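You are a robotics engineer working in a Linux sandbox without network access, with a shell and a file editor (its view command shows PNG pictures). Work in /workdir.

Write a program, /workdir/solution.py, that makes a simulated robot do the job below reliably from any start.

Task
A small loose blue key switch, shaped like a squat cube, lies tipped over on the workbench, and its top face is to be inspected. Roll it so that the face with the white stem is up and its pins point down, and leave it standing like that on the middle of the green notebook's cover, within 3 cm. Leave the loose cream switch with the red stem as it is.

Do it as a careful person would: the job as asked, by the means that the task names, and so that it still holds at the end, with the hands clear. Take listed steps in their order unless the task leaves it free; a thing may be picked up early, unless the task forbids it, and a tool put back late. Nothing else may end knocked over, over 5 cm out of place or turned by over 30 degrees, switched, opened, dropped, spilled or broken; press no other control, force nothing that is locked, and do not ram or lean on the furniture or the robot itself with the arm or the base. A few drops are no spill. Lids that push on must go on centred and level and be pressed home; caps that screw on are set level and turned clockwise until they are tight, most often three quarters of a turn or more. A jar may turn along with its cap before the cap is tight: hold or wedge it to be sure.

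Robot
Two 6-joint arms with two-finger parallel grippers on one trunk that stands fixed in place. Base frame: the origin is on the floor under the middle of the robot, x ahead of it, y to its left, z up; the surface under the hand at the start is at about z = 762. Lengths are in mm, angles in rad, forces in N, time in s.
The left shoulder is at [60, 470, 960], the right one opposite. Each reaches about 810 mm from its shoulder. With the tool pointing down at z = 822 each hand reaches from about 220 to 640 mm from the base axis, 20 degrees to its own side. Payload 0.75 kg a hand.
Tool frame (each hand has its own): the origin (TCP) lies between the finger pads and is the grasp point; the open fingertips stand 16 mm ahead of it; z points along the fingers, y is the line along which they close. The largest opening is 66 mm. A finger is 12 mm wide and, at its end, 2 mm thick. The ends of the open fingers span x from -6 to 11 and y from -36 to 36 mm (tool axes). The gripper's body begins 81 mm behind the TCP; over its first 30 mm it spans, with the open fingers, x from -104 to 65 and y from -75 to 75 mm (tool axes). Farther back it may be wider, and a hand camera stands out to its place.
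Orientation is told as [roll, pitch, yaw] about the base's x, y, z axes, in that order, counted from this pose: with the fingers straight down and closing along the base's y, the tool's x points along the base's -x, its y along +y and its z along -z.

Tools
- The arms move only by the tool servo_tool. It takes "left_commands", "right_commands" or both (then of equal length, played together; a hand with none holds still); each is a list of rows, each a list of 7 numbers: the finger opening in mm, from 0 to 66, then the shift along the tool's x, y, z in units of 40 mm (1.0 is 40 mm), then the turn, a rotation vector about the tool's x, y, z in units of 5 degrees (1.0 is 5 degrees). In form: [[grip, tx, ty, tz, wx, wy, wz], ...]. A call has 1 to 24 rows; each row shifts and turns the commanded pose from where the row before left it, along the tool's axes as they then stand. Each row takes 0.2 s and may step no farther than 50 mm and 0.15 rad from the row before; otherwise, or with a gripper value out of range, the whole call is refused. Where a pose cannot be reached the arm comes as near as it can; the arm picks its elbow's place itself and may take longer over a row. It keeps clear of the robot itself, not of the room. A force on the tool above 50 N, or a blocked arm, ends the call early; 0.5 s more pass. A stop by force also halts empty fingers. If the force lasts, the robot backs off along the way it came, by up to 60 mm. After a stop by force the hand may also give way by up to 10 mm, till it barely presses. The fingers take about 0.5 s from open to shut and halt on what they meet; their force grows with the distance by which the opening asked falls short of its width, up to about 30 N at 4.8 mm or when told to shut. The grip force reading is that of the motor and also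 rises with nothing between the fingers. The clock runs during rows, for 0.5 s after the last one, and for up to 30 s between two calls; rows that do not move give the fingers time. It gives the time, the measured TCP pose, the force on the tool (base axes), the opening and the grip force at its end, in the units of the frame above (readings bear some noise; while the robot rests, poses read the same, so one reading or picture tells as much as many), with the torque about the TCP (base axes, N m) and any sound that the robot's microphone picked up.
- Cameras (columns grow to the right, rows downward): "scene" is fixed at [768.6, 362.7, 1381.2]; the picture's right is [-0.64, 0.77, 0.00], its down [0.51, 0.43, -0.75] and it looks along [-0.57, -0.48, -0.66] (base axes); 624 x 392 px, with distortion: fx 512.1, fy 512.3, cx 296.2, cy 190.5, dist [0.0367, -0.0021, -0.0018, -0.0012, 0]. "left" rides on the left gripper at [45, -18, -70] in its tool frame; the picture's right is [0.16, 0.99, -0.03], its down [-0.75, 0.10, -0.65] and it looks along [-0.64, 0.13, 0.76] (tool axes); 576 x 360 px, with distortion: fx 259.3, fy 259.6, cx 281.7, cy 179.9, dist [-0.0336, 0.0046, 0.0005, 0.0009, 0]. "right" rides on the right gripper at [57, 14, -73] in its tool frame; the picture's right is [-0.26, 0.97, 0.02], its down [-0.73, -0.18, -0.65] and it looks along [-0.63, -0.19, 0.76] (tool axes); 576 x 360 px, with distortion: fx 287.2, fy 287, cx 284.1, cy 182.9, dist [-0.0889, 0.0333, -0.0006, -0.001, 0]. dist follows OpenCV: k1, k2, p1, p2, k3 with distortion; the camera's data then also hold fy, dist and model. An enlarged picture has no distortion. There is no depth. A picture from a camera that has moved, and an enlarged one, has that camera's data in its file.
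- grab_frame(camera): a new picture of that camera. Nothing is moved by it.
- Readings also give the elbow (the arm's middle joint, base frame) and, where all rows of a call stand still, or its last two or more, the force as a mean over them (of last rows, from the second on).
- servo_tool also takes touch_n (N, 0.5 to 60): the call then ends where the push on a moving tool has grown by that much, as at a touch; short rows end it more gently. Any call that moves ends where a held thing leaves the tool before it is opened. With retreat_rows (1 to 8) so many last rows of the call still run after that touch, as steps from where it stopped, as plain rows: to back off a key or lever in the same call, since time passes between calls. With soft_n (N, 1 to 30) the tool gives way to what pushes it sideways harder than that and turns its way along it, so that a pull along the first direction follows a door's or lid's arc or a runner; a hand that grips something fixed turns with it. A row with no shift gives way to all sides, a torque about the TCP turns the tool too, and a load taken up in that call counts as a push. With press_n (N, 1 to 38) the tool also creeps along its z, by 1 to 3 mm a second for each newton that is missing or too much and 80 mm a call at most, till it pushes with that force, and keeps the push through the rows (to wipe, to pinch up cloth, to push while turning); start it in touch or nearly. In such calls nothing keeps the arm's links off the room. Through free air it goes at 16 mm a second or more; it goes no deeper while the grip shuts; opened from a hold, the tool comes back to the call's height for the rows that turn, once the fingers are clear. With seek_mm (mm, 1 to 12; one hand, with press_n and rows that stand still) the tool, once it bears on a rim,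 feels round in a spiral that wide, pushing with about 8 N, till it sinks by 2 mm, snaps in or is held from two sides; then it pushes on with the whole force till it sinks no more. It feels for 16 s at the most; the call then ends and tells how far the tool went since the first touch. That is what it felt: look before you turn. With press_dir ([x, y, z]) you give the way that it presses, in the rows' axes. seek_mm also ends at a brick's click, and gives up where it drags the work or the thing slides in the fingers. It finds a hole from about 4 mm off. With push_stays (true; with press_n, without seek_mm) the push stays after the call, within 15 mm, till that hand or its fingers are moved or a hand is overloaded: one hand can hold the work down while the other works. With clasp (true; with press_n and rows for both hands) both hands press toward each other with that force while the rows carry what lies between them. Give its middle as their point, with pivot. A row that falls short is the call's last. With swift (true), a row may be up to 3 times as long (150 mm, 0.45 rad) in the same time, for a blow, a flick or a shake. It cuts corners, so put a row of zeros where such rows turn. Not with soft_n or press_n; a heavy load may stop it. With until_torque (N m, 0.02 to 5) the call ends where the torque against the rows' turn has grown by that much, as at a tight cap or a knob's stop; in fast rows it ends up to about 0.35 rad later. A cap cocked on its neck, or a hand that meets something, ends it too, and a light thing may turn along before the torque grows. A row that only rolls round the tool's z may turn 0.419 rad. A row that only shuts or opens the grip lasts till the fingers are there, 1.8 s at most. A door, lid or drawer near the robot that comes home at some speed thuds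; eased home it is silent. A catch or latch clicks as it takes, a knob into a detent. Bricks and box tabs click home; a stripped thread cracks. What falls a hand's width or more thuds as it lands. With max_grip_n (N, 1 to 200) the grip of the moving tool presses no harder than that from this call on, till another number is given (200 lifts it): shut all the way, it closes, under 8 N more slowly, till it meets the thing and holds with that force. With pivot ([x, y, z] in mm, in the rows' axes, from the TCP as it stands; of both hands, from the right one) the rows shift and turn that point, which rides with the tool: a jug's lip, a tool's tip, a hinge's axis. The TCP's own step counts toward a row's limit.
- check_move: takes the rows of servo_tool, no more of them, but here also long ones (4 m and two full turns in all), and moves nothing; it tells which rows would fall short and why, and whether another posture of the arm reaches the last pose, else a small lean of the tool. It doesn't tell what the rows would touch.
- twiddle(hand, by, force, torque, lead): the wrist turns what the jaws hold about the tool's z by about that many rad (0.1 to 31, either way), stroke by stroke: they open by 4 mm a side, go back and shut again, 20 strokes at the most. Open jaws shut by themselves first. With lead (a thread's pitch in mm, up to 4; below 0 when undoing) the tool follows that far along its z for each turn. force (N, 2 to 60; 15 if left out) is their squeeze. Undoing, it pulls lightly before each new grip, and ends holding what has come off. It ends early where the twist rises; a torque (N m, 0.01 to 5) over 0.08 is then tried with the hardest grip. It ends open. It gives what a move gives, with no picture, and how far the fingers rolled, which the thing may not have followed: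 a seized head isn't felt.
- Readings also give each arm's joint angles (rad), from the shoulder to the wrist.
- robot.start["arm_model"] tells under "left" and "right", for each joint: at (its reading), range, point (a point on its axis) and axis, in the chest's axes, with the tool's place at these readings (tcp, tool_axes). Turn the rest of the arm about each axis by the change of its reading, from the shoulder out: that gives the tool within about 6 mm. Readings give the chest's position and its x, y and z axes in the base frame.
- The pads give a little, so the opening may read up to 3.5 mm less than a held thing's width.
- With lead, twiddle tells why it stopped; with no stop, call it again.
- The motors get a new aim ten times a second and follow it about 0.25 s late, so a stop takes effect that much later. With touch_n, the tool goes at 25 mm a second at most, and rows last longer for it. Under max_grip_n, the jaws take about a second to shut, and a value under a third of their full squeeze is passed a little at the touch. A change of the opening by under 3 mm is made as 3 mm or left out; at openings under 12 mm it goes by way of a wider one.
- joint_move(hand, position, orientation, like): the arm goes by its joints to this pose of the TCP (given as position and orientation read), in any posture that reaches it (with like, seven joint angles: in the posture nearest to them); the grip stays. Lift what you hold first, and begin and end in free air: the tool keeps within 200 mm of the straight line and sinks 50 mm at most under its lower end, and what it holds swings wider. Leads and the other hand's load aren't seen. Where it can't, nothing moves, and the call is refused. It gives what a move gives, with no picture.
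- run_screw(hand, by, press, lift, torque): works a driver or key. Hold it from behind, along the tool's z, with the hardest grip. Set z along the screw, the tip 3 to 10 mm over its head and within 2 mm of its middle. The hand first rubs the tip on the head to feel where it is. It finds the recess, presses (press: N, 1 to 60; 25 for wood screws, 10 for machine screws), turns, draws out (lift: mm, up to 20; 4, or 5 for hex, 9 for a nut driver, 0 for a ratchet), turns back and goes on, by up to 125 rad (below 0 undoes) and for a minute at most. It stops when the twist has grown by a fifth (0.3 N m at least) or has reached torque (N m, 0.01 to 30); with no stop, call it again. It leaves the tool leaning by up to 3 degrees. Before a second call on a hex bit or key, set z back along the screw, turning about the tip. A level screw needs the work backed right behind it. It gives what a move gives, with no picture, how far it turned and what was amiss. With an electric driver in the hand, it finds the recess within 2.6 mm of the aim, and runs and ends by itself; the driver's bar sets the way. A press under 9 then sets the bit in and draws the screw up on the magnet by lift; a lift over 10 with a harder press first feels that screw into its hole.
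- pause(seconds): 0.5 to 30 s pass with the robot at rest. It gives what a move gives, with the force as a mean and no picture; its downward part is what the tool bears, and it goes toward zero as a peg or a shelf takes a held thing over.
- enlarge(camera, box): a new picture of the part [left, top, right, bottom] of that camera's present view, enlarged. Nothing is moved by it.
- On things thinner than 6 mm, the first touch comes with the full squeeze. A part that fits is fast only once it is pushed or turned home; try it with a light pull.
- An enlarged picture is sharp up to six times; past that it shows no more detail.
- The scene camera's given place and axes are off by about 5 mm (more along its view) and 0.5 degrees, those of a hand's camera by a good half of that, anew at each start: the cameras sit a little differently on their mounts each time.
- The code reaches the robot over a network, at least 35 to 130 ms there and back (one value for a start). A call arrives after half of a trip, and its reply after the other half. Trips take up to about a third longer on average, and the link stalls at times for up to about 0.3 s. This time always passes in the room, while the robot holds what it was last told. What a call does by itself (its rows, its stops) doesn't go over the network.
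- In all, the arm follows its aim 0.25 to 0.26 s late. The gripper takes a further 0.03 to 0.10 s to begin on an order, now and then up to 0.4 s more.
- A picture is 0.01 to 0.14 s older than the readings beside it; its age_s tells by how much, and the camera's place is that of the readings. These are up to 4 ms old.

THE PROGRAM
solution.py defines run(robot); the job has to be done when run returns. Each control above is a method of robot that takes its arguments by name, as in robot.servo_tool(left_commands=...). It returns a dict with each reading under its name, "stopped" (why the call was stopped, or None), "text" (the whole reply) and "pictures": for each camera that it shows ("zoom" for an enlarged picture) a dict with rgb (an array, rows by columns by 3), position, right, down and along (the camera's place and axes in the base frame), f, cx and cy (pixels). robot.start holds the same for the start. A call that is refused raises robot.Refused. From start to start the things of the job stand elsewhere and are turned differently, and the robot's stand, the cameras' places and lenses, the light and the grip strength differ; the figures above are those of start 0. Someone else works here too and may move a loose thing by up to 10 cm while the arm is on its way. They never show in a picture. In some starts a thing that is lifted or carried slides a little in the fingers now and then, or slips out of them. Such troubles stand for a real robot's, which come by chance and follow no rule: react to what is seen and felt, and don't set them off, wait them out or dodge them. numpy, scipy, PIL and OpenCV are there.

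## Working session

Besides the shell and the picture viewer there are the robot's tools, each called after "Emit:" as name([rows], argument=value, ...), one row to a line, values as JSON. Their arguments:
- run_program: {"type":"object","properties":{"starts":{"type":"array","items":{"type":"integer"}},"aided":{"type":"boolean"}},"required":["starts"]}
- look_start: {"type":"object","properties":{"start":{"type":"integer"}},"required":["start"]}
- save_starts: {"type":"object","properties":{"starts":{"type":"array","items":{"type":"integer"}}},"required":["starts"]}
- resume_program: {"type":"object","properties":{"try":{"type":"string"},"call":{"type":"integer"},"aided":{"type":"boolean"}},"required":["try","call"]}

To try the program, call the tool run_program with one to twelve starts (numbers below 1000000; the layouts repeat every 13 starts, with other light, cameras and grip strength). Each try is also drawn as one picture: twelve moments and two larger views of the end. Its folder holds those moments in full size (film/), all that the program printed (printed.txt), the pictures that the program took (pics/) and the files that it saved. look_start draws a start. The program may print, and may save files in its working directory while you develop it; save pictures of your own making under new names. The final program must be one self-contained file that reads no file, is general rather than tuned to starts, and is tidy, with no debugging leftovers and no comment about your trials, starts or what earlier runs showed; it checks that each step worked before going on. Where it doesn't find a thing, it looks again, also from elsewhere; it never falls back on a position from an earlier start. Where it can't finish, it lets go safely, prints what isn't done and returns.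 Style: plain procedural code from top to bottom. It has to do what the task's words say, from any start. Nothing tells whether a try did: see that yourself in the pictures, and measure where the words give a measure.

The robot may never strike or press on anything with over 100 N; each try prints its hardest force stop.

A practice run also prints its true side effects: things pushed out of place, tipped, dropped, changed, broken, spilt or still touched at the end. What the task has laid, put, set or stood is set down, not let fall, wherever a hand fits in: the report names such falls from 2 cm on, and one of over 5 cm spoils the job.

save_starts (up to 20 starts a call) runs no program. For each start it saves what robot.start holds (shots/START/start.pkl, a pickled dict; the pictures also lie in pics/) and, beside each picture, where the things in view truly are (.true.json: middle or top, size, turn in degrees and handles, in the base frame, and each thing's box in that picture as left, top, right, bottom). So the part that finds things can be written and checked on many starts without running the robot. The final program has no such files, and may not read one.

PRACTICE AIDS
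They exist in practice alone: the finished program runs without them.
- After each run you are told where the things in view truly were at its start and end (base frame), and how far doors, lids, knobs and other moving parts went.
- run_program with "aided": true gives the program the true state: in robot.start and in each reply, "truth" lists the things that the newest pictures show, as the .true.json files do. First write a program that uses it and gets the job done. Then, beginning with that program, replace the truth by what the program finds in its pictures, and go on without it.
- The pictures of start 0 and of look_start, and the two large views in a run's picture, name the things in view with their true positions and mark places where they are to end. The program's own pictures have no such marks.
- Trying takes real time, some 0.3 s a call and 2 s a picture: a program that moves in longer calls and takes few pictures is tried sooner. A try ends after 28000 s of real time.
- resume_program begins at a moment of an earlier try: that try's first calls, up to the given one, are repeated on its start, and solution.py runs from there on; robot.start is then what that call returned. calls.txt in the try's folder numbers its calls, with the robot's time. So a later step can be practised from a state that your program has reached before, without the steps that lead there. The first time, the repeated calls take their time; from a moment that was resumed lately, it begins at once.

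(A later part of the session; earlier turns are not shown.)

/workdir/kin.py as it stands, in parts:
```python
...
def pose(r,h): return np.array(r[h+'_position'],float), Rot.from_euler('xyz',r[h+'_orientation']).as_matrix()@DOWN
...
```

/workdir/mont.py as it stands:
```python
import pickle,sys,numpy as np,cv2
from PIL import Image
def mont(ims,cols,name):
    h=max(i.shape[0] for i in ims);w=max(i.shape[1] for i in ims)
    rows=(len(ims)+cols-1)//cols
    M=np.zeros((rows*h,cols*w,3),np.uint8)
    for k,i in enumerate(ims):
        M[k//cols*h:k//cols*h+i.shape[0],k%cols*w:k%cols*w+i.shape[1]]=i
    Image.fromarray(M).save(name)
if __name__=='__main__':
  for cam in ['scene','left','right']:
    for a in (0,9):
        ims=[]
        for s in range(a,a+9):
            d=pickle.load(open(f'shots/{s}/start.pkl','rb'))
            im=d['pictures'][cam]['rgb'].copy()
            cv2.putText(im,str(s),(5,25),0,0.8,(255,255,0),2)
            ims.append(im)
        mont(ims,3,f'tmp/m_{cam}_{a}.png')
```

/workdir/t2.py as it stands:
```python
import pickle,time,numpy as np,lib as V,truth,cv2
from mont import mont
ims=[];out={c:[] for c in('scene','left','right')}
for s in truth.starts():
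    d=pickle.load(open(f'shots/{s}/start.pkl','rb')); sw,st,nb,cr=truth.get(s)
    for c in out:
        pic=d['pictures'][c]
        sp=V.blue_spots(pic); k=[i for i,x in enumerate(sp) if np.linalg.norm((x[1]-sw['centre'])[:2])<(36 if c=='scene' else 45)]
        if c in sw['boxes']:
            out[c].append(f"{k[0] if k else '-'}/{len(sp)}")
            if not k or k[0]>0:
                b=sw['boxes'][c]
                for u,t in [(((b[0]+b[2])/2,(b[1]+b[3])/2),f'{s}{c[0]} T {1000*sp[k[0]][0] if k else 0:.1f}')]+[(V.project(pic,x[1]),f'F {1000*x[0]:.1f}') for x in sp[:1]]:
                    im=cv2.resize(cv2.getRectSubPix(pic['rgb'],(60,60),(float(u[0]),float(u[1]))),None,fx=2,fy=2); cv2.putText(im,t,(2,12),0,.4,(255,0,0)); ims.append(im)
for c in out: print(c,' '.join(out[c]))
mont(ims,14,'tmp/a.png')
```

View /workdir/tmp/a.png

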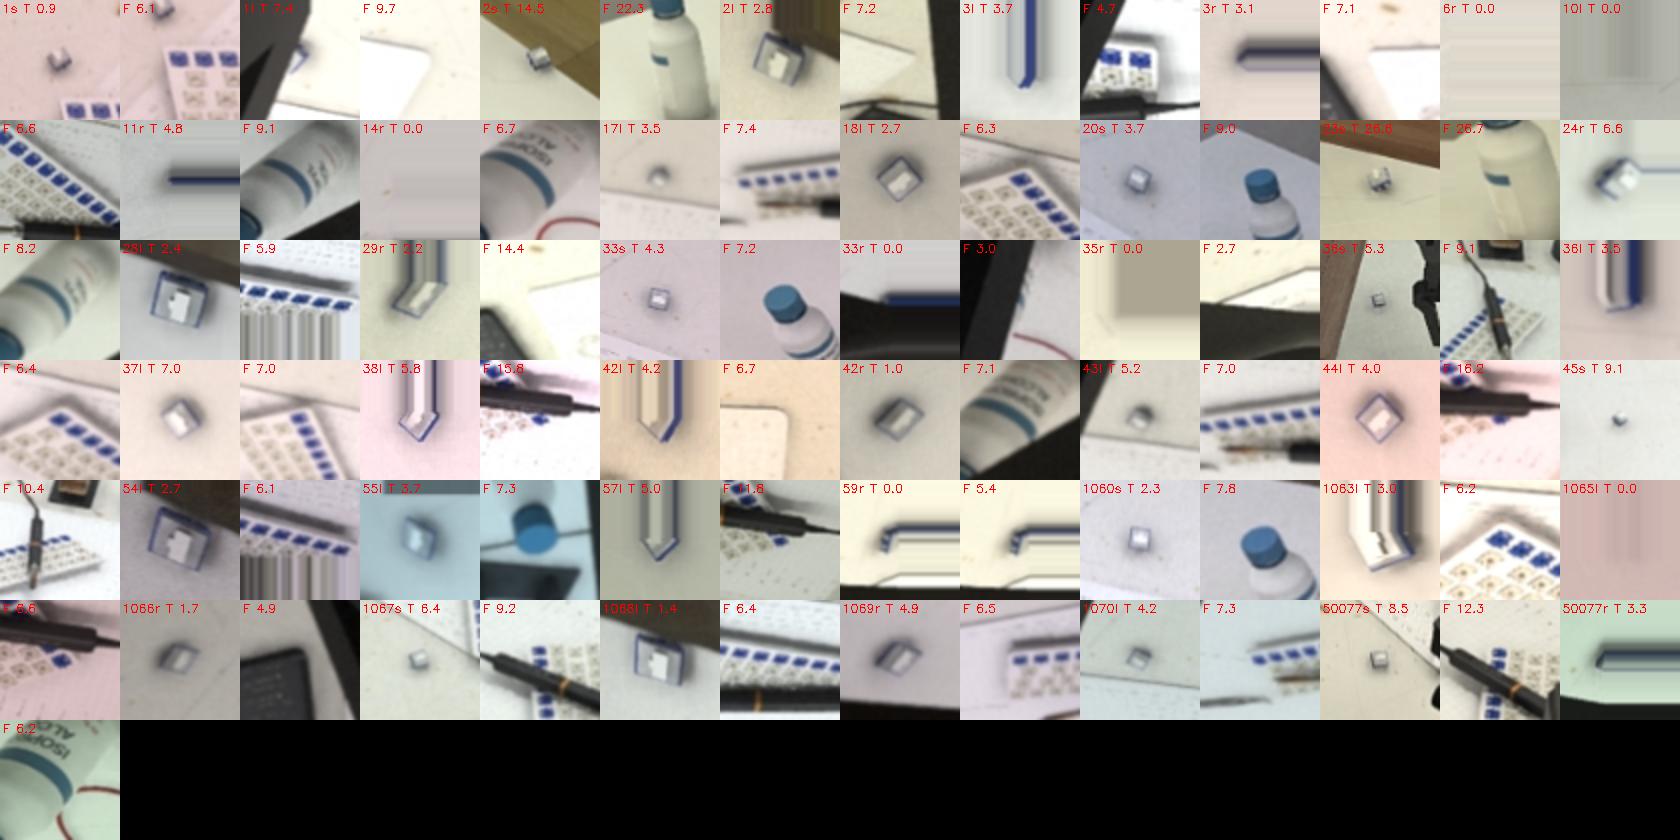

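```bash
cd /workdir; export OMP_NUM_THREADS=1; mkdir -p src; cat > src/a_geometry.py <<'E'
"""Stands the loose blue key switch, stem up, on the middle of the green notebook's cover.

Lengths are in mm. A pose is a position p and a rotation matrix R in the base frame.
"""
import cv2
import numpy as np
from scipy.spatial.transform import Rotation

UP = np.array([0.0, 0.0, 1.0])
HANDS = ("left", "right")


# ---------------------------------------------------------------- geometry and pictures

def unit(v):
    return v / np.linalg.norm(v, axis=-1, keepdims=True)


def rot(v):
    return cv2.Rodrigues(np.asarray(v, float))[0]


def rotvec(R):
    return Rotation.from_matrix(R).as_rotvec()


def angle(a, b):
    """The angle between two directions, in degrees."""
    return float(np.degrees(np.arccos(np.clip(unit(a) @ unit(b), -1, 1))))


def apart(a, b):
    """The level distance between two points."""
    return float(np.linalg.norm((a - b)[:2]))


def swing(a, b):
    """The smallest rotation that takes direction a to direction b."""
    axis = np.cross(a, b)
    return rot(axis / (np.linalg.norm(axis) + 1e-12) * np.radians(angle(a, b)))


def frame_about(z):
    """A rotation whose third column is z."""
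    x = unit(np.cross(np.eye(3)[np.argmin(np.abs(z))], z))
    return np.column_stack([x, np.cross(z, x), z])


def lattice(values, dimensions):
    return np.stack(np.meshgrid(*[values] * dimensions), -1)


def axes(pic):
    return np.column_stack([pic["right"], pic["down"], pic["along"]])


def placed(pic, position, R):
    """The same picture with its camera at another pose."""
    return dict(pic, position=position, right=R[:, 0], down=R[:, 1], along=R[:, 2])


def lens(pic):
    matrix = np.array([[pic["f"], 0, pic["cx"]], [0, pic.get("fy", pic["f"]), pic["cy"]], [0, 0, 1.0]])
    return matrix, np.asarray(pic.get("dist", np.zeros(5)), float)


def project(pic, points):
    local = (np.reshape(points, (-1, 3)) - pic["position"]) @ axes(pic)
    pixels = cv2.projectPoints(local, np.zeros(3), np.zeros(3), *lens(pic))[0]
    return pixels.reshape(np.shape(points)[:-1] + (2,))


def in_view(pic, points):
    pixels = project(pic, points)
    inside = (pixels > 1).all(-1) & (pixels < np.array(pic["rgb"].shape[1::-1]) - 2).all(-1)
    return inside & (unit(points - pic["position"]) @ pic["along"] > 0.55)


def rays(pic, pixels):
    flat = cv2.undistortPoints(np.reshape(pixels, (-1, 1, 2)).astype(float), *lens(pic))[:, 0]
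    ways = unit(np.column_stack([flat, np.ones(len(flat))]) @ axes(pic).T)
    return ways.reshape(np.shape(pixels)[:-1] + (3,))


def on_level(pic, pixels, z):
    """Where the rays through these pixels come down to height z."""
    ways = rays(pic, pixels)
    return pic["position"] + ways * (z - pic["position"][2]) / np.minimum(ways[..., 2:], -0.05)


def sample(image, pixels):
    grid = np.asarray(pixels, np.float32)
    return cv2.remap(np.asarray(image, np.float32), grid[..., 0], grid[..., 1], cv2.INTER_LINEAR,
                     borderMode=cv2.BORDER_REPLICATE)


def balanced(pic, blur=0.8):
    """The picture with its colour cast taken out; pale grey things come out near 1."""
    rgb = cv2.GaussianBlur(pic["rgb"].astype(np.float32), (0, 0), blur)
    low, high = rgb.min(2), rgb.max(2)
    pale = (low > 0.68 * high) & (low > 0.55 * np.percentile(low, 99.7))
    if (pale & (high < 250)).sum() > 200:
        pale &= high < 250
    return rgb / (np.median(rgb[pale], 0) if pale.any() else np.float32(160))

E
cat > src/b_switch.py <<'E'

# ---------------------------------------------------------------- the switch's shape and its pose in a picture

BLUE, GREY, WHITE = 1, 2, 3

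# Blocks in the switch's own axes: z along the stem, the pins on the +y side, the origin at mid height.
# Each has a low corner, a high corner, a taper, a colour and a number of probes on its edges along x, y and z.
PARTS = [
    ((-6.72, -6.72, -2.23), (6.72, 6.72, 2.67), -0.15, BLUE, (13, 13, 4)),  # base
    ((-7.5, -7.5, 2.67), (7.5, 7.5, 3.2), 0, BLUE, (15, 15, 0)),  # flange
    ((-6.77, -6.77, 3.2), (6.77, 6.77, 5.17), 0.54, GREY, (13, 13, 0)),  # lid
    ((-5.0, -2.15, 5.17), (5.0, 2.15, 8.14), 0, WHITE, (10, 4, 3)),  # stem
    ((-1.5, 2.15, 5.17), (1.5, 3.33, 8.05), 0, WHITE, (4, 2, 3)),  # nose of the stem
    ((-7.05, 1.7, -2.2), (7.05, 4.93, 2.67), 0, GREY, (0, 3, 4)),  # clips
    ((-7.05, -4.93, -2.2), (7.05, -1.7, 2.67), 0, GREY, (0, 3, 4)),
    ((-1.4, -1.4, -4.85), (1.4, 1.4, -2.23), 0, BLUE, (0, 0, 0)),  # post and pegs
    ((4.7, -0.8, -4.75), (6.3, 0.8, -2.23), 0, BLUE, (0, 0, 0)),
    ((-6.3, -0.8, -4.75), (-4.7, 0.8, -2.23), 0, BLUE, (0, 0, 0)),
    ((-0.5, 5.85, -5.4), (0.5, 6.15, -2.23), 0, WHITE, (1, 0, 2)),  # pins
    ((4.55, 3.85, -5.4), (5.55, 4.15, -2.23), 0, WHITE, (1, 0, 2)),
]

# Which way is up, in the switch's axes, when it stands on its pins and when it lies tipped on its back edge.
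STANDING = unit(np.array([0.018, 0.047, 1.0]))
TIPPED = unit(np.array([0.0, 0.454, 0.891]))


def build_shape():
    """Corners, face planes and edge probes of the switch's blocks."""
    corners, normals, offsets, probes = [], [], [], []
    for number, (low, high, taper, _, counts) in enumerate(PARTS):
        ends = np.moveaxis(np.indices((2, 2, 2)), 0, -1)
        corner = np.where(ends, high, low) + taper * ends[..., 2:] * (1 - 2 * ends) * [1, 1, 0]
        slope = taper / (high[2] - low[2])
        normal = np.array([[-1, 0, slope], [0, -1, slope], [0, 0, -1], [1, 0, slope], [0, 1, slope], [0, 0, 1]])
        corners.append(corner.reshape(8, 3))
        normals.append(normal)
        offsets.append(np.append(normal[:3] @ corner[0, 0, 0], normal[3:] @ corner[1, 1, 1]))
        for axis, count in enumerate(counts):
            for a, b in np.moveaxis(corner, axis, 2).reshape(4, 2, 3):
                probes += [(a + (b - a) * (i + 1) / (count + 1), unit(b - a), number) for i in range(count)]
    at, way, part = (np.array(column) for column in zip(*probes))
    return {"corners": np.vstack(corners), "normals": np.swapaxes(normals, 0, 1), "offsets": np.transpose(offsets),
            "colours": np.array([block[3] for block in PARTS]), "probe_at": at, "probe_way": way, "probe_part": part}


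SHAPE = build_shape()


def foot_depth(R):
    """How far the switch reaches below its middle."""
    return -(SHAPE["corners"] @ R[2]).min()


def cast(eye, ways):
    """What rays in the switch's axes meet first: colour (0 for nothing), face number and distance."""
    slope = (SHAPE["normals"] @ ways.T + 1e-9).astype(np.float32)
    reach = (SHAPE["offsets"] - SHAPE["normals"] @ eye).astype(np.float32)[..., None] / slope
    enter = np.where(slope < 0, reach, -np.inf)
    near = enter.max(0)
    near[near > np.where(slope < 0, np.inf, reach).min(0)] = np.inf
    part, n = near.argmin(0), np.arange(len(ways))
    hit = np.isfinite(near[part, n])
    return SHAPE["colours"][part] * hit, np.where(hit, 6 * part + enter[:, part, n].argmax(0), -1), near[part, n]


BEARINGS = np.radians(np.arange(0, 360, 5))
RINGS = np.linspace(0.08, 1.0, 14)[:, None, None] * np.stack([np.cos(BEARINGS), np.sin(BEARINGS)], -1)


def signature(mask):
    """Middle, radius and ring spectra of a blob, for matching it at any size and turn."""
    centre, radius = cv2.minEnclosingCircle(cv2.findNonZero((mask > 0.5).astype(np.uint8)))
    rings = sample(cv2.GaussianBlur(mask, (0, 0), radius / 14), centre + radius * RINGS)
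    rings = (rings - rings.mean()) * np.sqrt(RINGS[:, :1, 0])
    return np.array(centre), radius, np.fft.rfft(rings / (np.linalg.norm(rings) + 1e-9))


def build_views(count=400):
    """Signatures of the switch's blue parts as seen from all round."""
    views, plane = [], lattice(np.arange(-40, 41) / 3, 2).reshape(-1, 2)
    for i in range(count):
        z, bearing = 1 - (2 * i + 1) / count, i * np.pi * (3 - np.sqrt(5))
        view = frame_about(np.append(np.sqrt(1 - z * z) * np.array([np.cos(bearing), np.sin(bearing)]), z))
        colour = cast(-200 * view[:, 2], unit(plane @ view[:, :2].T + 200 * view[:, 2]))[0]
        centre, radius, rings = signature((colour == BLUE).reshape(81, 81).astype(np.float32))
        views.append((view, (centre - 40) / 3, radius / 3, rings))
    return views


VIEWS = build_views()


def colour_maps(pic):
    """Blueness, brightness and darkness of a picture; None if nothing in it is blue."""
    rgb = balanced(pic)
    excess = rgb[..., 2] - rgb[..., :2].max(2)
    mask = (excess > 0.16 * rgb[..., 2]) & (excess > 0.06)
    if mask.sum() < 30:
        return None
    level = np.percentile(excess[mask], 75)
    mask &= excess > 0.3 * level
    return {"blue": np.clip(excess / level, 0, 1.2), "mask": mask.astype(np.float32),
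            "light": np.log(rgb.mean(2) + 0.1), "dark": ((rgb.max(2) < 0.33) & ~mask).astype(np.float32)}


def lone_blobs(pic, maps, place):
    """Masks of the blue blobs of a switch's size that lie wholly in the picture, the nearest to place first."""
    scale = pic["f"] / ((place - pic["position"]) @ pic["along"])
    gap = int(7 * scale) | 1
    count, labels = cv2.connectedComponents(cv2.dilate(cv2.medianBlur(maps["mask"].astype(np.uint8), 3),
                                                       np.ones((gap, gap))))
    blobs = []
    for label in range(1, count):
        mask = maps["mask"] * (labels == label)
        pixels = cv2.findNonZero(mask.astype(np.uint8))
        centre, radius = cv2.minEnclosingCircle(pixels)
        if 4.5 < radius / scale < 15 and mask[1:-1, 1:-1].sum() == len(pixels):
            blobs.append((np.linalg.norm(centre - project(pic, place)), np.array(centre), mask))
    return [blob[1:] for blob in sorted(blobs, key=lambda blob: blob[0])]


def first_guesses(pic, middle, mask, distance, count=12):
    """Poses at which the switch's blue parts would look like this blob."""
    sight = frame_about(rays(pic, middle))
    plane = lattice(np.arange(-120, 121) / 6, 2) @ sight[:, :2].T
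    flat = sample(mask, project(pic, pic["position"] + distance * sight[:, 2] + plane))
    if (flat > 0.5).sum() < 30:
        return []
    centre, radius, rings = signature(flat)
    centre, radius = (centre - 120) / 6, radius / 6
    match = np.fft.irfft((np.conj([view[3] for view in VIEWS]) * rings).sum(1))
    guesses = []
    for index in np.argsort(-match, axis=None)[:800]:
        view, offset, size, _ = VIEWS[index // len(BEARINGS)]
        turned = sight @ rot(UP * BEARINGS[index % len(BEARINGS)])
        R = turned @ view.T
        if all(R[:, 2] @ other[:, 2] < 0.95 or abs(R[:, 0] @ other[:, 0]) < 0.9 for _, other in guesses):
            p = pic["position"] + sight @ np.append(centre, distance) * size / radius - turned[:, :2] @ offset
            guesses.append((p, R))
            if len(guesses) == count:
                break
    return guesses


def edge_matches(pic, maps, p, R, span):
    """For each visible probe: its place, the way across its edge, the gap to the edge in the picture, a weight."""
    eye = (pic["position"] - p) @ R
    sight = SHAPE["probe_at"] - eye
    side = unit(np.cross(sight, SHAPE["probe_way"]))
    colour_a, face_a, depth_a = cast(eye, unit(sight + 0.12 * side))
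    colour_b, face_b, depth_b = cast(eye, unit(sight - 0.12 * side))
    sign = (colour_a == BLUE) * 1.0 - (colour_b == BLUE)
    seen = (face_a != face_b) & (np.maximum(depth_a, depth_b) > np.linalg.norm(sight, axis=1) - 0.5)
    seen &= (face_a // 6 == SHAPE["probe_part"]) | (face_b // 6 == SHAPE["probe_part"])
    seen &= (sign != 0) | (colour_a == WHITE) | (colour_b == WHITE)
    points, across, sign = SHAPE["probe_at"][seen] @ R.T + p, side[seen] @ R.T, sign[seen, None]
    steps = np.arange(-span - 0.2, span + 0.25, 0.1)
    pixels = project(pic, points)
    lines = pixels[:, None] + steps[:, None] * (project(pic, points + across) - pixels)[:, None]
    blue, light = sample(maps["blue"], lines), sample(maps["light"], lines)
    plain = np.maximum(blue, sample(maps["dark"], lines)) < 0.35
    rise = np.where(sign != 0, (blue[:, 4:] - blue[:, :-4]) * sign,
                    4 * np.abs(light[:, 4:] - light[:, :-4]) * plain[:, 4:] * plain[:, :-4])
    steps = steps[2:-2]
    best = (rise * np.exp(-0.5 * (steps / span) ** 2)).argmax(1)
    strength = rise[np.arange(len(rise)), best]
    peak = np.clip(rise - 0.6 * strength[:, None], 1e-9, None) * (np.abs(steps - steps[best, None]) < 0.35)
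    return points, across, peak @ steps / peak.sum(1), np.clip(2.5 * strength - 0.25, 0, 1)


def refine(pic, maps, p, R, spans):
    """Draws the switch's edges onto those in the picture, searching ever more narrowly."""
    for span in spans:
        points, across, gaps, trust = edge_matches(pic, maps, p, R, span)
        effect = np.hstack([across, np.cross(points - p, across)])
        sight = p - pic["position"]
        damping = np.diag([0.01, 0.01, 0.01, 3, 3, 3])
        damping[:3, :3] -= np.outer(unit(sight), unit(sight)) * (0.01 - 64 / (sight @ sight))
        step = np.zeros(6)
        for _ in range(3):
            weight = trust / (1 + ((gaps - effect @ step) / (0.25 * span)) ** 2)
            step = np.linalg.solve((effect.T * weight) @ effect + span * damping, effect.T @ (weight * gaps))
        p, R = p + step[:3], rot(step[3:]) @ R
    return p, R


def fit_score(pic, maps, p, R):
    """How well the switch at this pose explains the picture's blue areas and edges, from 0 to 1."""
    _, _, gaps, trust = edge_matches(pic, maps, p, R, 0.4)
    grid = p + lattice(np.linspace(-14, 14, 64), 2) @ frame_about(unit(p - pic["position"]))[:, :2].T
    colour = cast((pic["position"] - p) @ R, unit(grid.reshape(-1, 3) - pic["position"]) @ R)[0].reshape(64, 64)
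    pixels = project(pic, grid)
    mask, model = sample(maps["mask"], pixels), (colour == BLUE) * (1 - 0.7 * sample(maps["dark"], pixels))
    overlap = 2 * (model * mask).sum() / (model.sum() + mask.sum() + 1e-9)
    return 0.5 * overlap + 0.5 * np.mean(trust * np.exp(-0.5 * (gaps / 0.2) ** 2))


def best_fit(pic, maps, guesses, spans):
    poses = [refine(pic, maps, p, R, spans) for p, R in guesses]
    return max(({"p": p, "R": R, "score": fit_score(pic, maps, p, R)} for p, R in poses), key=lambda fit: fit["score"])


def fit_switch(pic, place, R=None):
    """The pose and score of what looks most like the switch near place (R: its likely turn), or None."""
    maps = colour_maps(pic)
    if maps is None:
        return None
    distance = np.linalg.norm(place - pic["position"])
    guesses = [] if R is None else [(place, R)]
    for middle, mask in lone_blobs(pic, maps, place)[:2]:
        guesses += first_guesses(pic, middle, mask, distance)
    if not guesses:
        return None
    fit = best_fit(pic, maps, guesses, (1.5, 1.2, 1.0, 0.7, 0.5, 0.4))
    quarter_turns = [(fit["p"], fit["R"] @ rot(UP * k * np.pi / 2)) for k in range(4)]
    return best_fit(pic, maps, quarter_turns, (0.9, 0.6, 0.4, 0.4, 0.3, 0.3))

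E
cat > src/c_bench.py <<'E'

# ---------------------------------------------------------------- the bench in a wide picture

BENCH_Z = 762.0  # a first guess; the hand cameras measure it
COVER_HEIGHT = 13.0
COVER_HALF = np.array([77.5, 105.0])


def blue_spots(pic, z):
    """Merits and places of small blue things that lie by themselves at about height z, the likeliest first."""
    rgb = balanced(pic, 1.2)
    tint = (rgb[..., 2] - rgb[..., :2].max(2)) / (rgb[..., 2] + 0.5) * (pic["rgb"].min(2) < 235)
    around = cv2.medianBlur((1000 * tint).clip(0, 255).astype(np.uint8), 31) / 1000
    tint = (tint - around - 0.015).clip(0).astype(np.float32)
    smooth, light = cv2.GaussianBlur(tint, (0, 0), 2.5), rgb.max(2)
    spots = []
    for pixel in np.argwhere((smooth == cv2.dilate(smooth, np.ones((11, 11)))) & (smooth > 0.003))[:, ::-1]:
        place = on_level(pic, pixel, z)
        if 170 < place[0] < 740 and abs(place[1]) < 650:
            scale = pic["f"] / ((place - pic["position"]) @ pic["along"])
            disc, ring = pixel + 9 * scale * RINGS, pixel + 29 * scale * RINGS[10:]
            blue, neighbour = sample(tint, disc).mean(), sample(smooth, ring).max()
            open_ground = min(1, (sample(light, ring) > 0.35).mean() / 0.9)
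            merit = min(blue, 0.02) * (open_ground * blue / (blue + 4 * neighbour + 1e-9)) ** 2
            if merit > 0.0002:
                spots.append((merit, place))
    return sorted(spots, key=lambda spot: -spot[0])


def from_above(pic, z):
    """A 2 mm grid of places at height z and their colours in the picture; black where it does not show them."""
    xs, ys = np.meshgrid(np.arange(100, 860, 2.0), np.arange(-800, 800, 2.0))
    grid = np.stack([xs, ys, np.full(xs.shape, z)], -1)
    return grid, sample(balanced(pic), project(pic, grid)) * in_view(pic, grid)[..., None]


def fit_cover(pic, z):
    """The pose of the notebook's cover, which may be partly hidden, and the share of it that shows; or None."""
    grid, rgb = from_above(pic, z)
    green = rgb[..., 1] > 1.16 * np.maximum(rgb[..., 0], rgb[..., 2]) + 0.02
    if green.sum() < 1000:
        return None
    votes = np.where(green, 1.0, -1.0 * (rgb.min(2) > 0.55)).astype(np.float32)
    turns, offsets, shares = np.radians(np.arange(0, 180, 3)), lattice(np.arange(-132, 133, 2.0), 2), []
    for turn in turns:
        shape = (np.abs(offsets @ rot(UP * turn)[:2, :2]) < COVER_HALF).all(2).astype(np.float32)
        shares.append(cv2.filter2D(votes, -1, shape / shape.sum(), borderType=cv2.BORDER_CONSTANT))
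    shares = np.array(shares)
    _, rows, columns = np.nonzero(shares > shares.max() - 0.004)
    places = grid[rows, columns]
    return {"p": places.mean(0), "R": rot(UP * turns[shares.max((1, 2)).argmax()]), "share": shares.max(),
            "doubt": np.ptp(places, axis=0).max() / 2}


def cover_margin(cover, places):
    """How far places lie inside the cover's outline; below 0 outside."""
    return (COVER_HALF - np.abs((places - cover["p"]) @ cover["R"])[..., :2]).min(-1)


def free_places(pic, z, cover):
    """Places with room for the fingers, on the bare bench at height z or on the cover."""
    grid, rgb = from_above(pic, z)
    low = rgb.min(2)
    bare = (low > 0.55) & (low > 0.8 * cv2.blur(low, (15, 15)))
    room = 2 * cv2.distanceTransform(bare.astype(np.uint8), cv2.DIST_L2, 3)
    grid, room = grid[::10, ::10], room[::10, ::10]
    margin = cover_margin(cover, grid)
    return np.vstack([grid[(room > 40) & (margin < -45)], grid[margin > 40] + COVER_HEIGHT * UP])

E
cat > src/d_arm.py <<'E'

# ---------------------------------------------------------------- the arms

JOINTS = [0, 1, 3, 4, 5, 6]  # the third of the seven readings is a dummy
FINGERS_DOWN = np.diag([-1.0, 1.0, -1.0])
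TIP = np.array([2.4, 0.0, 15.6])  # midway between the fingers' ends, in the tool's frame
FINGER_HALF_WIDTH = 4.9


def take_reading(arm, reply):
    name = arm["name"]
    arm["p"] = np.array(reply[name + "_position"], float)
    arm["R"] = Rotation.from_euler("xyz", reply[name + "_orientation"]).as_matrix() @ FINGERS_DOWN
    arm["q"] = np.array(reply[name + "_joint angles"])[JOINTS]
    arm["width"] = reply[name + "_grip_width"]


def new_arm(start, name):
    """An arm's model and state. "skew" turns the tool's axes as read into the true ones; "aim" is the command."""
    model, chest = start["arm_model"][name], np.array(start["chest position"])
    arm = {"name": name, "zero": np.array(model["at"])[JOINTS], "range": np.array(model["range"])[JOINTS],
           "points": np.array(model["point"])[JOINTS] + chest, "axes": unit(np.array(model["axis"])[JOINTS]),
           "skew": np.eye(3), "trim": np.zeros((2, 6)), "lead": np.zeros(6), "outline_score": 0.0}
    take_reading(arm, start)
    arm["grip"], arm["home"] = float(np.clip(arm["width"], 0, 66)), (arm["p"], arm["R"])
    arm["lead"][1] = slack(arm, arm["q"])[:, 1] @ [0.3, 0.7]
    arm["aim"] = forward(arm, arm["zero"] + arm["lead"])[:2]
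    return arm


def forward(arm, q):
    """Tool position, tool axes, Jacobian and joint places at the joint angles q."""
    R, shift, places, spins = np.eye(3), np.zeros(3), [], []
    for axis, point, turn in zip(arm["axes"], arm["points"], q - arm["zero"]):
        places.append(R @ point + shift)
        spins.append(R @ axis)
        R = R @ rot(axis * turn)
        shift = places[-1] - R @ point
    p = R @ arm["home"][0] + shift
    return p, R @ arm["home"][1], np.hstack([np.cross(spins, p - places), spins]).T, np.array(places)


def inverse(arm, p, R, q):
    """The joint angles near q that give a tool pose, or None."""
    for _ in range(20):
        at, turned, jacobian, _ = forward(arm, q)
        error = np.append(p - at, rotvec(R @ turned.T))
        if np.linalg.norm(error * [1, 1, 1, 200, 200, 200]) < 0.02:
            return q
        step = np.linalg.lstsq(jacobian, error, rcond=None)[0]
        q = q + step * min(1, 0.4 / np.abs(step).max())
    return None


def tip_pose(arm):
    """Where the fingertips are, and the tool's true axes."""
    R = arm["skew"] @ arm["R"]
    return arm["p"] + R @ TIP, R


def posture(arm, tip, R, spare=0.0):
    """Joint angles that put the fingertips at a pose, or None; spare (0 to 1) leaves room for corrections."""
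    p, R = tip - R @ TIP, arm["skew"].T @ R
    shoulder, (home_p, home_R) = arm["points"][1], arm["home"]
    way, was = p + R @ ((arm["points"][4] - home_p) @ home_R) - shoulder, arm["points"][4] - shoulder
    if not 170 < np.linalg.norm(way) < 602 - 22 * spare:
        return None
    slew = np.arctan2(way[1], way[0]) - np.arctan2(was[1], was[0])
    spin = rotvec(swing(R[:, 2], -UP) @ R @ home_R.T)[2] - slew
    roll = (arm["zero"][5] + spin * arm["axes"][5, 2] + np.pi) % (2 * np.pi) - np.pi
    q = inverse(arm, p, R, np.array([arm["zero"][0] + slew * arm["axes"][0, 2], 0.6, 1.4, 0, 1.1, roll]))
    if q is None or abs(q[3]) > 1.5 - 0.3 * spare or q[4] < 0.15 + 0.2 * spare:
        return None
    q[5] = (q[5] + np.pi) % (2 * np.pi) - np.pi
    margin = 0.06 + 0.2 * spare
    return q if (q > arm["range"][:, 0] + margin).all() and (q < arm["range"][:, 1] - margin).all() else None


def slack(arm, q):
    """How far each joint's command must lead it to turn it backward (first row) and forward (second row)."""
    places = forward(arm, q)[3]
    reach = apart(places[4], places[1])
    return arm["trim"] + np.array([[-3, -4 - 0.085 * reach, -7, -2, -4, -2], [3, 9 - 0.029 * reach, 7, 2, 4, 2]]) / 1000


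def play(robot, arm, poses, **options):
    """Commands tool poses, one a row. False if the arm was stopped or fell short."""
    for first in range(0, len(poses), 24):
        rows = []
        for p, R in poses[first:first + 24]:
            at, turned = arm["aim"]
            rows.append([arm["grip"], *((p - at) @ turned / 40).tolist(),
                         *(np.degrees(rotvec(turned.T @ R)) / 5).tolist()])
            arm["aim"] = (p, R)
        reply = robot.servo_tool(**{arm["name"] + "_commands": rows}, **options)
        take_reading(arm, reply)
        if reply["stopped"] or "short" in reply["text"]:
            arm["aim"], arm["lead"] = (arm["p"], arm["R"]), np.zeros(6)
            return False
    return True


def move(robot, arm, tip, R, pace=25.0, learn=0.5):
    """Takes the fingertips straight to a pose, pace mm a row, leading each joint by its slack. True if it ran."""
    goal = posture(arm, tip, R)
    if goal is None:
        return False
    begin = inverse(arm, arm["p"], arm["R"], arm["q"])
    begin = arm["q"] if begin is None else begin
    origin, target = arm["p"], forward(arm, goal)[0]
    way = np.sign(goal - begin) * (np.abs(goal - begin) > 0.0012)
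    turn = max(np.abs(goal - begin).max(), np.abs(goal - begin)[[0, 3, 5]].sum())
    poses = []
    for share in np.linspace(0, 1, int(max(np.linalg.norm(target - origin) / pace, turn / 0.1)) + 2):
        blend = begin + share * (goal - begin)
        q = inverse(arm, origin + share * (target - origin), forward(arm, blend)[1], blend)
        q = blend if q is None else q
        backward, onward = slack(arm, q)
        lead = np.where(way == 0, arm["lead"], np.where(way > 0, onward, backward))
        poses.append(forward(arm, q + lead)[:2])
    if not play(robot, arm, poses + poses[-1:]):
        return False
    end = inverse(arm, arm["p"], arm["R"], arm["q"])
    shortfall = goal - (arm["q"] if end is None else end)
    arm["lead"] = lead + shortfall
    arm["trim"] += learn * np.clip(shortfall, -0.012, 0.012) * [way < 0, way > 0]
    return True


def set_grip(robot, arm, opening, rows=1, **options):
    arm["grip"] = float(opening)
    return play(robot, arm, [arm["aim"]] * rows, **options)


def finger_outline(opening):
    """Points on the fingers' outlines as the hand's camera sees them (from the tips' middle), and their ways."""
    w = FINGER_HALF_WIDTH
    corners = np.array([[-w - 5.7, 0, -30], [-w, 0, 0], [w, 0, 0], [w, 1.8, 0], [w + 5, 12.5, -25]])
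    points, ways = [], []
    for side in (1, -1):
        line = (corners + [0, opening / 2, 0]) * [1, side, 1]
        for a, b, count in zip(line, line[1:], (8, 8, 2, 8)):
            points += [a + (b - a) * (i + 0.5) / count for i in range(count)]
            ways += [side * unit(b - a)] * count
    return np.array(points), np.array(ways)


def calibrate_mount(arm, pic):
    """Finds where the hand's camera sits against the fingertips, from their outline in a picture."""
    pic = placed(pic, (pic["position"] - arm["p"]) @ arm["R"] - TIP, arm["R"].T @ axes(pic))
    light = cv2.GaussianBlur(pic["rgb"].max(2).astype(np.float32), (0, 0), 0.7)
    points, ways = finger_outline(arm["width"])
    outward = unit(project(pic, points + 0.1 * ways) - project(pic, points))[:, ::-1] * [1, -1]
    offset = np.zeros(3)
    for reach, step, width in ((11, 1.0, 2.5), (3, 0.4, 1.5), (3, 0.15, 1.5)):
        tries = offset + step * lattice(np.arange(-reach, reach + 1), 3).reshape(-1, 1, 3)
        pixels = project(pic, points + tries)
        contrast = sample(light, pixels + width * outward) - sample(light, pixels - width * outward)
        scores = (contrast / (sample(light, pixels + 4 * outward) + sample(light, pixels - 4 * outward) + 30)).mean(1)
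        offset = tries[scores.argmax(), 0]
    if "mount" not in arm or scores.max() > arm["outline_score"]:
        arm["mount"], arm["outline_score"] = (pic["position"] - offset, axes(pic)), scores.max()

E
cat > src/e_look.py <<'E'

# ---------------------------------------------------------------- looking

GOOD_FIT = 0.58


def corrected(world, camera, pic):
    """A picture with its camera where it is known to be now."""
    if camera == "scene":
        return dict(pic, position=pic["position"] + world["scene_shift"])
    (tip, R), (offset, turned) = tip_pose(world[camera]), world[camera]["mount"]
    return placed(pic, tip + R @ offset, R @ turned)


def wide_picture(robot, world, camera):
    return corrected(world, camera, robot.grab_frame(camera=camera)["pictures"][camera])


def enlarged(robot, world, camera, box):
    return corrected(world, camera, robot.enlarge(camera=camera, box=[int(v) for v in box])["pictures"]["zoom"])


def close_picture(robot, world, camera, place, span):
    """An enlarged picture about span mm high round a place; None if that is out of view."""
    view = corrected(world, camera, robot.start["pictures"][camera])
    if not in_view(view, place):
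        return None
    size = np.array(view["rgb"].shape[1::-1])
    half = np.clip(0.5 * span * view["f"] / ((place - view["position"]) @ view["along"]), size[1] / 13, size[1] / 2)
    middle = np.clip(project(view, place), half, size - half)
    return enlarged(robot, world, camera, [*(middle - half), *(middle + half)])


def look(robot, world, camera, place, R=None, span=48):
    """The switch as a camera sees it near a place, or None."""
    pic = close_picture(robot, world, camera, place, span)
    fit = pic and fit_switch(pic, place, R)
    if not fit or fit["score"] < GOOD_FIT:
        return None
    if not 0.7 < np.linalg.norm(fit["p"] - pic["position"]) / np.linalg.norm(place - pic["position"]) < 1.35:
        return None
    return dict(fit, eye=pic["position"], camera=camera)


def look_at_rest(robot, world, arm, place, R=None, span=48):
    """The resting switch from close by. Its known resting tilts show how the hand truly leans."""
    switch = look(robot, world, arm["name"], place, R, span)
    if switch:
        poses = [(switch["R"] @ rot(UP * turn), rest) for turn in (0, np.pi) for rest in (STANDING, TIPPED)]
        for turned, rest in poses:
            if angle(arm["skew"].T @ turned @ rest, UP) < 11:
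                fix = swing(turned @ rest, UP)
                arm["skew"] = fix @ arm["skew"]
                return dict(switch, p=arm["p"] + fix @ (switch["p"] - arm["p"]), R=fix @ turned)
    return switch

E
cat > src/x_exp.py <<'E'

import pickle
np.set_printoptions(precision=1,suppress=True,linewidth=200)
def tool_axes(closing,pitch):
    return rot(closing*np.radians(pitch))@np.column_stack([np.cross(closing,-UP),closing,-UP])
def run(robot):
    world={h:new_arm(robot.start,h) for h in HANDS}; world['scene_shift']=np.zeros(3)
    for h in HANDS: calibrate_mount(world[h],robot.start['pictures'][h]); print(h,world[h]['outline_score'],np.degrees(rotvec(world[h]['aim'][1]@FINGERS_DOWN.T)))
    T={t['name']:t for t in robot.start['truth']}
    sw=look(robot,world,'scene',np.array(T['spare low key switch']['centre']),span=90); sw['p']=np.array(T['spare low key switch']['centre'])
    goal=np.array(T['notebook']['centre']); goal[2]=T['notebook']['foot_top_z'][1]
    arm=world['left' if sw['p'][1]>50 else 'right']
    place_pitch=-24 if arm['name']=='left' else -10
    def axes_for(sw):
        c=unit(sw['R'][:,0]*[1,1,0]); roll=np.degrees(rotvec(swing(sw['R']@STANDING,UP)))@c
        if abs(roll)<10 and c[1]<0: c=-c;roll=-roll
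        return tool_axes(c,place_pitch-roll)
    R=axes_for(sw); arm['grip']=32.
    print(move(robot,arm,sw['p']+100*UP,R), move(robot,arm,sw['p']-45*R[:,2],R))
    for d in (22,10,-1,-2):
        sw=look_at_rest(robot,world,arm,sw['p'],sw['R'],70 if d>20 else 48); R=axes_for(sw)
        print('sw',sw['p'],'skew',np.degrees(rotvec(arm['skew'])))
        move(robot,arm,sw['p']-d*R[:,2],R,pace=8)
    sw=look_at_rest(robot,world,arm,sw['p'],sw['R']); tip,R=tip_pose(arm); print('rel',(sw['p']-tip)@R,'sw',sw['p'])
    close_picture(robot,world,'scene',sw['p'],60)
    set_grip(robot,arm,0,max_grip_n=12); print('width',arm['width'])
    def held(p,Rs):
        s=look(robot,world,arm['name'],p,Rs); tip,R=tip_pose(arm); print('held',(s['p']-tip)@R,np.degrees(rotvec(swing(s['R']@STANDING,UP))),arm['width']); return (s['p']-tip)@R,R.T@s['R']
    hp,hR=held(sw['p'],sw['R'])
    move(robot,arm,tip+45*UP,R,pace=10); tip,R=tip_pose(arm); hp,hR=held(tip+R@hp,R@hR)
    R=swing(R@hR@STANDING,UP)@R
    out=unit((goal-arm['points'][1])*[1,1,0]); R=swing(unit(R[:,2]*[1,1,0]),out)@R
    print(move(robot,arm,goal+40*UP,R)); tip,R2=tip_pose(arm); hp,hR=held(tip+R2@hp,R2@hR)
    base=goal-R@hp+5.3*UP
    move(robot,arm,base+25*UP,R); move(robot,arm,base+14*UP,R,pace=5)
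    for i in range(16):
        p,Ra=arm['aim']; play(robot,arm,[(p-1.5*UP,Ra)]); print('down',i,tip_pose(arm)[0]-base,(arm['aim'][0]-arm['p']),LOG[-1][2][arm['name']+'_wrist_force'],(arm['q']*1000).round())
        if i%3==0:
            tip,R2=tip_pose(arm); hp,hR=held(tip+R2@hp,R2@hR); close_picture(robot,world,'scene',goal+8*UP,60)
    set_grip(robot,arm,28); tip,R2=tip_pose(arm); print('open',tip-base); held(tip+R2@hp,R2@hR); close_picture(robot,world,'scene',goal+8*UP,60)
    p=tip+R2@hp
    move(robot,arm,tip+30*UP,R2,pace=8); sw=look_at_rest(robot,world,arm,p); print('sw',sw['p'],'skew',np.degrees(rotvec(arm['skew'])),angle(sw['R'][:,2],UP)); close_picture(robot,world,'scene',goal+8*UP,60)
E
cat > src/z_debug.py <<'E'

import pickle, time as _time, traceback as _tb
np.set_printoptions(precision=1,suppress=True,linewidth=200)
LOG=[]; FITS=[]; _run=run; _fit=fit_switch; NOTES=[]
def note(*a): NOTES.append(f'[{len(LOG)}] '+' '.join(f'{x:.2f}' if isinstance(x,(float,np.floating)) else str(x) for x in a))
def fit_switch(pic,place,R=None,*a,**k):
    f=_fit(pic,place,R,*a,**k); FITS.append((len(LOG),pic,place,R,f and dict(f))); return f
class _Spy:
    def __init__(s,r): s.r=r; s.start=r.start; s.Refused=r.Refused
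    def __getattr__(s,n):
        def call(**k):
            out=getattr(s.r,n)(**k); LOG.append((n,k,out))
            if out.get('stopped'): note('STOPPED',out['stopped'])
            return out
        return call
def run(robot):
    t=_time.time()
    try: _run(_Spy(robot))
    finally:
        pickle.dump((LOG,FITS,robot.start),open('log.pkl','wb')); open('notes.txt','w').write('\n'.join(NOTES)+f'\nreal {_time.time()-t:.0f}\n')
E
cat src/[a-e]_*.py src/x_exp.py src/z_debug.py > solution.py; cat src/[a-e]_*.py > lib.py
sed -i "s/V.blue_spots(pic)/V.blue_spots(pic,770)/" t2.py; python3 t2.py
cat > show.py <<'E'
import pickle,sys,glob,numpy as np,lib as V,cv2
from mont import mont
def overlay(pic,place,f,size,txt):
    p=place if f is None else f['p']
    c=V.project(pic,p); k=size/(36*pic['f']/((p-pic['position'])@pic['along']))
    M=np.array([[k,0,size/2-k*c[0]],[0,k,size/2-k*c[1]]])
    im=cv2.warpAffine(pic['rgb'],M,(size,size),flags=cv2.INTER_CUBIC)
    if f is not None:
        pts,_,_,tr=V.edge_matches(pic,V.colour_maps(pic),p,f['R'],0.4)[:4]
        for u,t in zip(V.project(pic,pts),tr):
            u=M[:,:2]@u+M[:,2]; cv2.circle(im,(int(round(u[0])),int(round(u[1]))),0,(0,255,0) if t>.5 else (255,0,0),-1)
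        R=f['R']; txt+=f" {f['score']:.2f} t{V.angle(R[:,2],V.UP):.0f} y{np.degrees(np.arctan2(R[1,0],R[0,0])):.0f}"
    cv2.rectangle(im,(0,0),(size,14),(0,0,0),-1); cv2.putText(im,txt,(2,11),0,0.38,(255,255,0),1)
    return im
if __name__=='__main__':
    ims=[]
    for d in sys.argv[1:]:
        d,*rng=d.split(':'); lo,hi=map(int,rng) if rng else (0,9999)
        LOG,FITS,st=pickle.load(open(d+'/log.pkl','rb'))
        ims+=[overlay(pic,place,f,200,str(n)) for n,pic,place,R,f in FITS if lo<=n<=hi]
    mont(ims,8,'tmp/a.png')
E
```

```text
scene 0/4 -/11 1/2 0/22 0/10 0/36 0/8 0/7 0/5 0/1 0/1 0/3 0/5 0/1 0/7 1/2 0/15 0/14 0/14 0/2 0/7 0/7 0/2 0/2 0/10 0/5 0/3 0/7 0/5 0/19 0/11 0/9 0/1 0/3 0/13 0/10 2/8 0/2 0/6 0/2 0/19 0/19 0/10 0/15 0/8 0/10 0/13 0/14 0/2 0/1 0/2 0/16 0/4 0/7 0/14 0/18 0/12 0/1 0/16 0/17 0/4 0/11 0/1 0/2 0/3 0/8 0/7 0/13 0/2 0/13 0/12 0/1 0/11 0/9 0/3 0/6 0/6 0/7 0/1 0/1
left 0/16 0/9 12/16 2/4 0/17 0/11 0/12 -/7 0/3 0/6 0/25 0/16 0/7 1/13 0/11 0/10 0/14 0/12 0/19 0/8 0/6 0/17 0/17 0/9 0/13 0/13 0/18 8/9 0/6 7/9 0/18 0/11 0/21 5/7 1/16 0/25 0/16 0/20 1/11 0/6 0/14 0/8 0/16 3/6 0/12 9/10 0/17 0/13 0/14 0/14 10/14 0/4 -/8 0/16 1/9 0/18 3/5 0/14 0/8 0/12 0/6 0/11 0/12 0/6
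right 0/5 13/18 2/3 -/0 0/3 2/3 -/4 0/1 0/6 2/5 15/19 0/3 0/1 -/3 -/1 1/4 0/4 1/13 0/3 0/5 0/5 0/3 0/13 8/14 0/3 -/2 0/5 0/4 3/6 0/9 0/4 2/3 2/4
```

Emit:
run_program(starts=[0], aided=true)

```text
start 0: the program crashed; ended at 48 s after 53 calls; force stops 3, the hardest at 50 N; side effects: the hand isn't clear of spare low; picture: runs/007_start0/film.png
truly, at the start (base frame, mm): spare low key switch middle [437.0, 180.0, 767.0], turned -24.0 degrees; notebook middle [399.0, -94.0, 768.0], turned -7.0 degrees; key stem middle [436.0, 178.0, 773.0], slid to -0.0 (shut 0.0, open 3.0); key stem middle [366.0, 364.0, 778.0], slid to -0.0 (shut 0.0, open 4.0); spare key switch middle [366.0, 364.0, 769.0], turned -96.0 degrees; row wire middle [520.0, 305.0, 765.0], turned -86.0 degrees; row wire middle [529.0, 309.0, 765.0], turned -86.0 degrees; row wire middle [537.0, 329.0, 765.0], turned -86.0 degrees; black test lead middle [621.0, -212.0, 769.0]; row wire middle [545.0, 341.0, 765.0], turned -86.0 degrees; row four number seven low key switch middle [587.0, 302.0, 777.0], turned 116.0 degrees; row four number six low key switch middle [595.0, 285.0, 777.0], turned 116.0 degrees; row four number eight low key switch middle [579.0, 318.0, 777.0], turned 116.0 degrees; row four number five low key switch middle [603.0, 269.0, 777.0], turned 116.0 degrees; row four number nine low key switch middle [571.0, 334.0, 777.0], turned 116.0 degrees; row four number four low key switch middle [611.0, 252.0, 777.0], turned 116.0 degrees
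truly, at the end (base frame, mm): spare low key switch middle [415.0, -76.0, 780.0], turned 28.0 degrees; notebook middle [399.0, -94.0, 768.0], turned -7.0 degrees; key stem middle [415.0, -76.0, 786.0], slid to -0.0 (shut 0.0, open 3.0); black test lead middle [621.0, -212.0, 769.0]; diode tray middle [658.0, -29.0, 769.0], turned -86.0 degrees; solder wire middle [620.0, 102.0, 768.0], turned -86.0 degrees; red test lead middle [626.0, -352.0, 769.0]; alcohol bottle cap middle [479.0, -492.0, 880.0], turned 26.0 degrees; test lead plug middle [732.0, -249.0, 803.0], turned -86.0 degrees; test lead plug middle [735.0, -279.0, 803.0], turned -86.0 degrees; alcohol bottle middle [479.0, -492.0, 823.0], turned 26.0 degrees; row four number one low key switch middle [636.0, 203.0, 777.0], turned 116.0 degrees; test probe middle [769.0, -185.0, 768.0], turned -19.0 degrees; row four number two low key switch middle [628.0, 220.0, 777.0], turned 116.0 degrees; row four number three low key switch middle [620.0, 236.0, 777.0], turned 116.0 degrees; row three number one key switch middle [648.0, 220.0, 776.0], turned 116.0 degrees
truly, parts that move: key stem slides from 0 (shut) to 3 (open) mm: -0 at the start, -0 to -0 on the way, -0 at the end; key stem slides from 0 (shut) to 4 (open) mm: -0 at the start, -0 to -0 on the way, -0 at the end
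011.  841.   99.  942. -115.]
down 6 [21.9 29.3  6.6] [-0.8  0.4 -8.2] [1.4, -1.5, 1.9] [ 953. 1011.  841.   99.  942. -115.]
held [-1.4  0.6 -3.8] [-2.1 -0.3  0. ] 14.5
down 7 [22.7 28.5  7.1] [ -1.5   1.2 -10.2] [8.4, -11.0, 1.7] [ 953. 1011.  841.   99.  937. -115.]
down 8 [22.7 28.5  6.8] [ -1.5   1.2 -11.4] [-2.4, 2.5, 2.5] [ 953. 1011.  843.   99.  935. -115.]
down 9 [22.7 28.5  6.8] [ -1.5   1.2 -12.9] [-3.2, 5.0, 3.4] [ 953. 1011.  843.   99.  935. -117.]
held [-1.3  0.6 -4. ] [-1.9 -0.3  0. ] 14.5
down 10 [23.  28.1  7. ] [ -1.8   1.5 -14.6] [-1.3, 1.7, 2.8] [ 953. 1011.  843.   99.  934. -117.]
down 11 [23.1 27.9  7.1] [ -1.9   1.7 -16.2] [-7.4, 10.9, 3.5] [ 953. 1011.  843.   99.  932. -117.]
down 12 [23.1 27.8  6.2] [ -1.9   1.8 -16.8] [-11.4, 15.0, 3.2] [ 953. 1012.  843.   99.  932. -117.]
held [-1.4  0.6 -3.9] [-1.8 -0.   0. ] 14.5
down 13 [23.4 27.5  4.4] [ -2.2   2.1 -16.5] [-10.4, 12.4, 3.8] [ 953. 1016.  843.   99.  927. -117.]
down 14 [23.7 27.5  3. ] [ -2.5   2.1 -16.6] [-6.9, 6.0, 4.7] [ 953. 1019.  843.   99.  922. -119.]
down 15 [23.9 27.2  1.7] [ -2.6   2.4 -16.8] [-4.8, 6.6, 4.6] [ 953. 1021.  843.   99.  918. -119.]
held [-1.4  0.6 -3.8] [-1.6  0.1  0. ] 14.5
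open [23.8 27.5  0.5]
held [-0.2  0.6 -1.4] [-6.1  0.1  0. ] 28.4
Traceback (most recent call last):
  File "solution.py", line 671, in run
    try: _run(_Spy(robot))
         ~~~~^^^^^^^^^^^^^
  File "solution.py", line 653, in run
    move(robot,arm,tip+30*UP,R2,pace=8); sw=look_at_rest(robot,world,arm,p); print('sw',sw['p'],'skew',np.degrees(rotvec(arm['skew'])),angle(sw['R'][:,2],UP)); close_picture(robot,world,'scene',goal+8*UP,60)
    ~~~~^^^^^^^^^^^^^^^^^^^^^^^^^^^^^^^
  File "solution.py", line 513, in move
    if not play(robot, arm, poses + poses[-1:]):
           ~~~~^^^^^^^^^^^^^^^^^^^^^^^^^^^^^^^^
  File "solution.py", line 487, in play
    reply = robot.servo_tool(**{arm["name"] + "_commands": rows}, **options)
  File "solution.py", line 665, in call
    out=getattr(s.r,n)(**k); LOG.append((n,k,out))
Refused: row 1 steps farther than a row can; nothing moved
```

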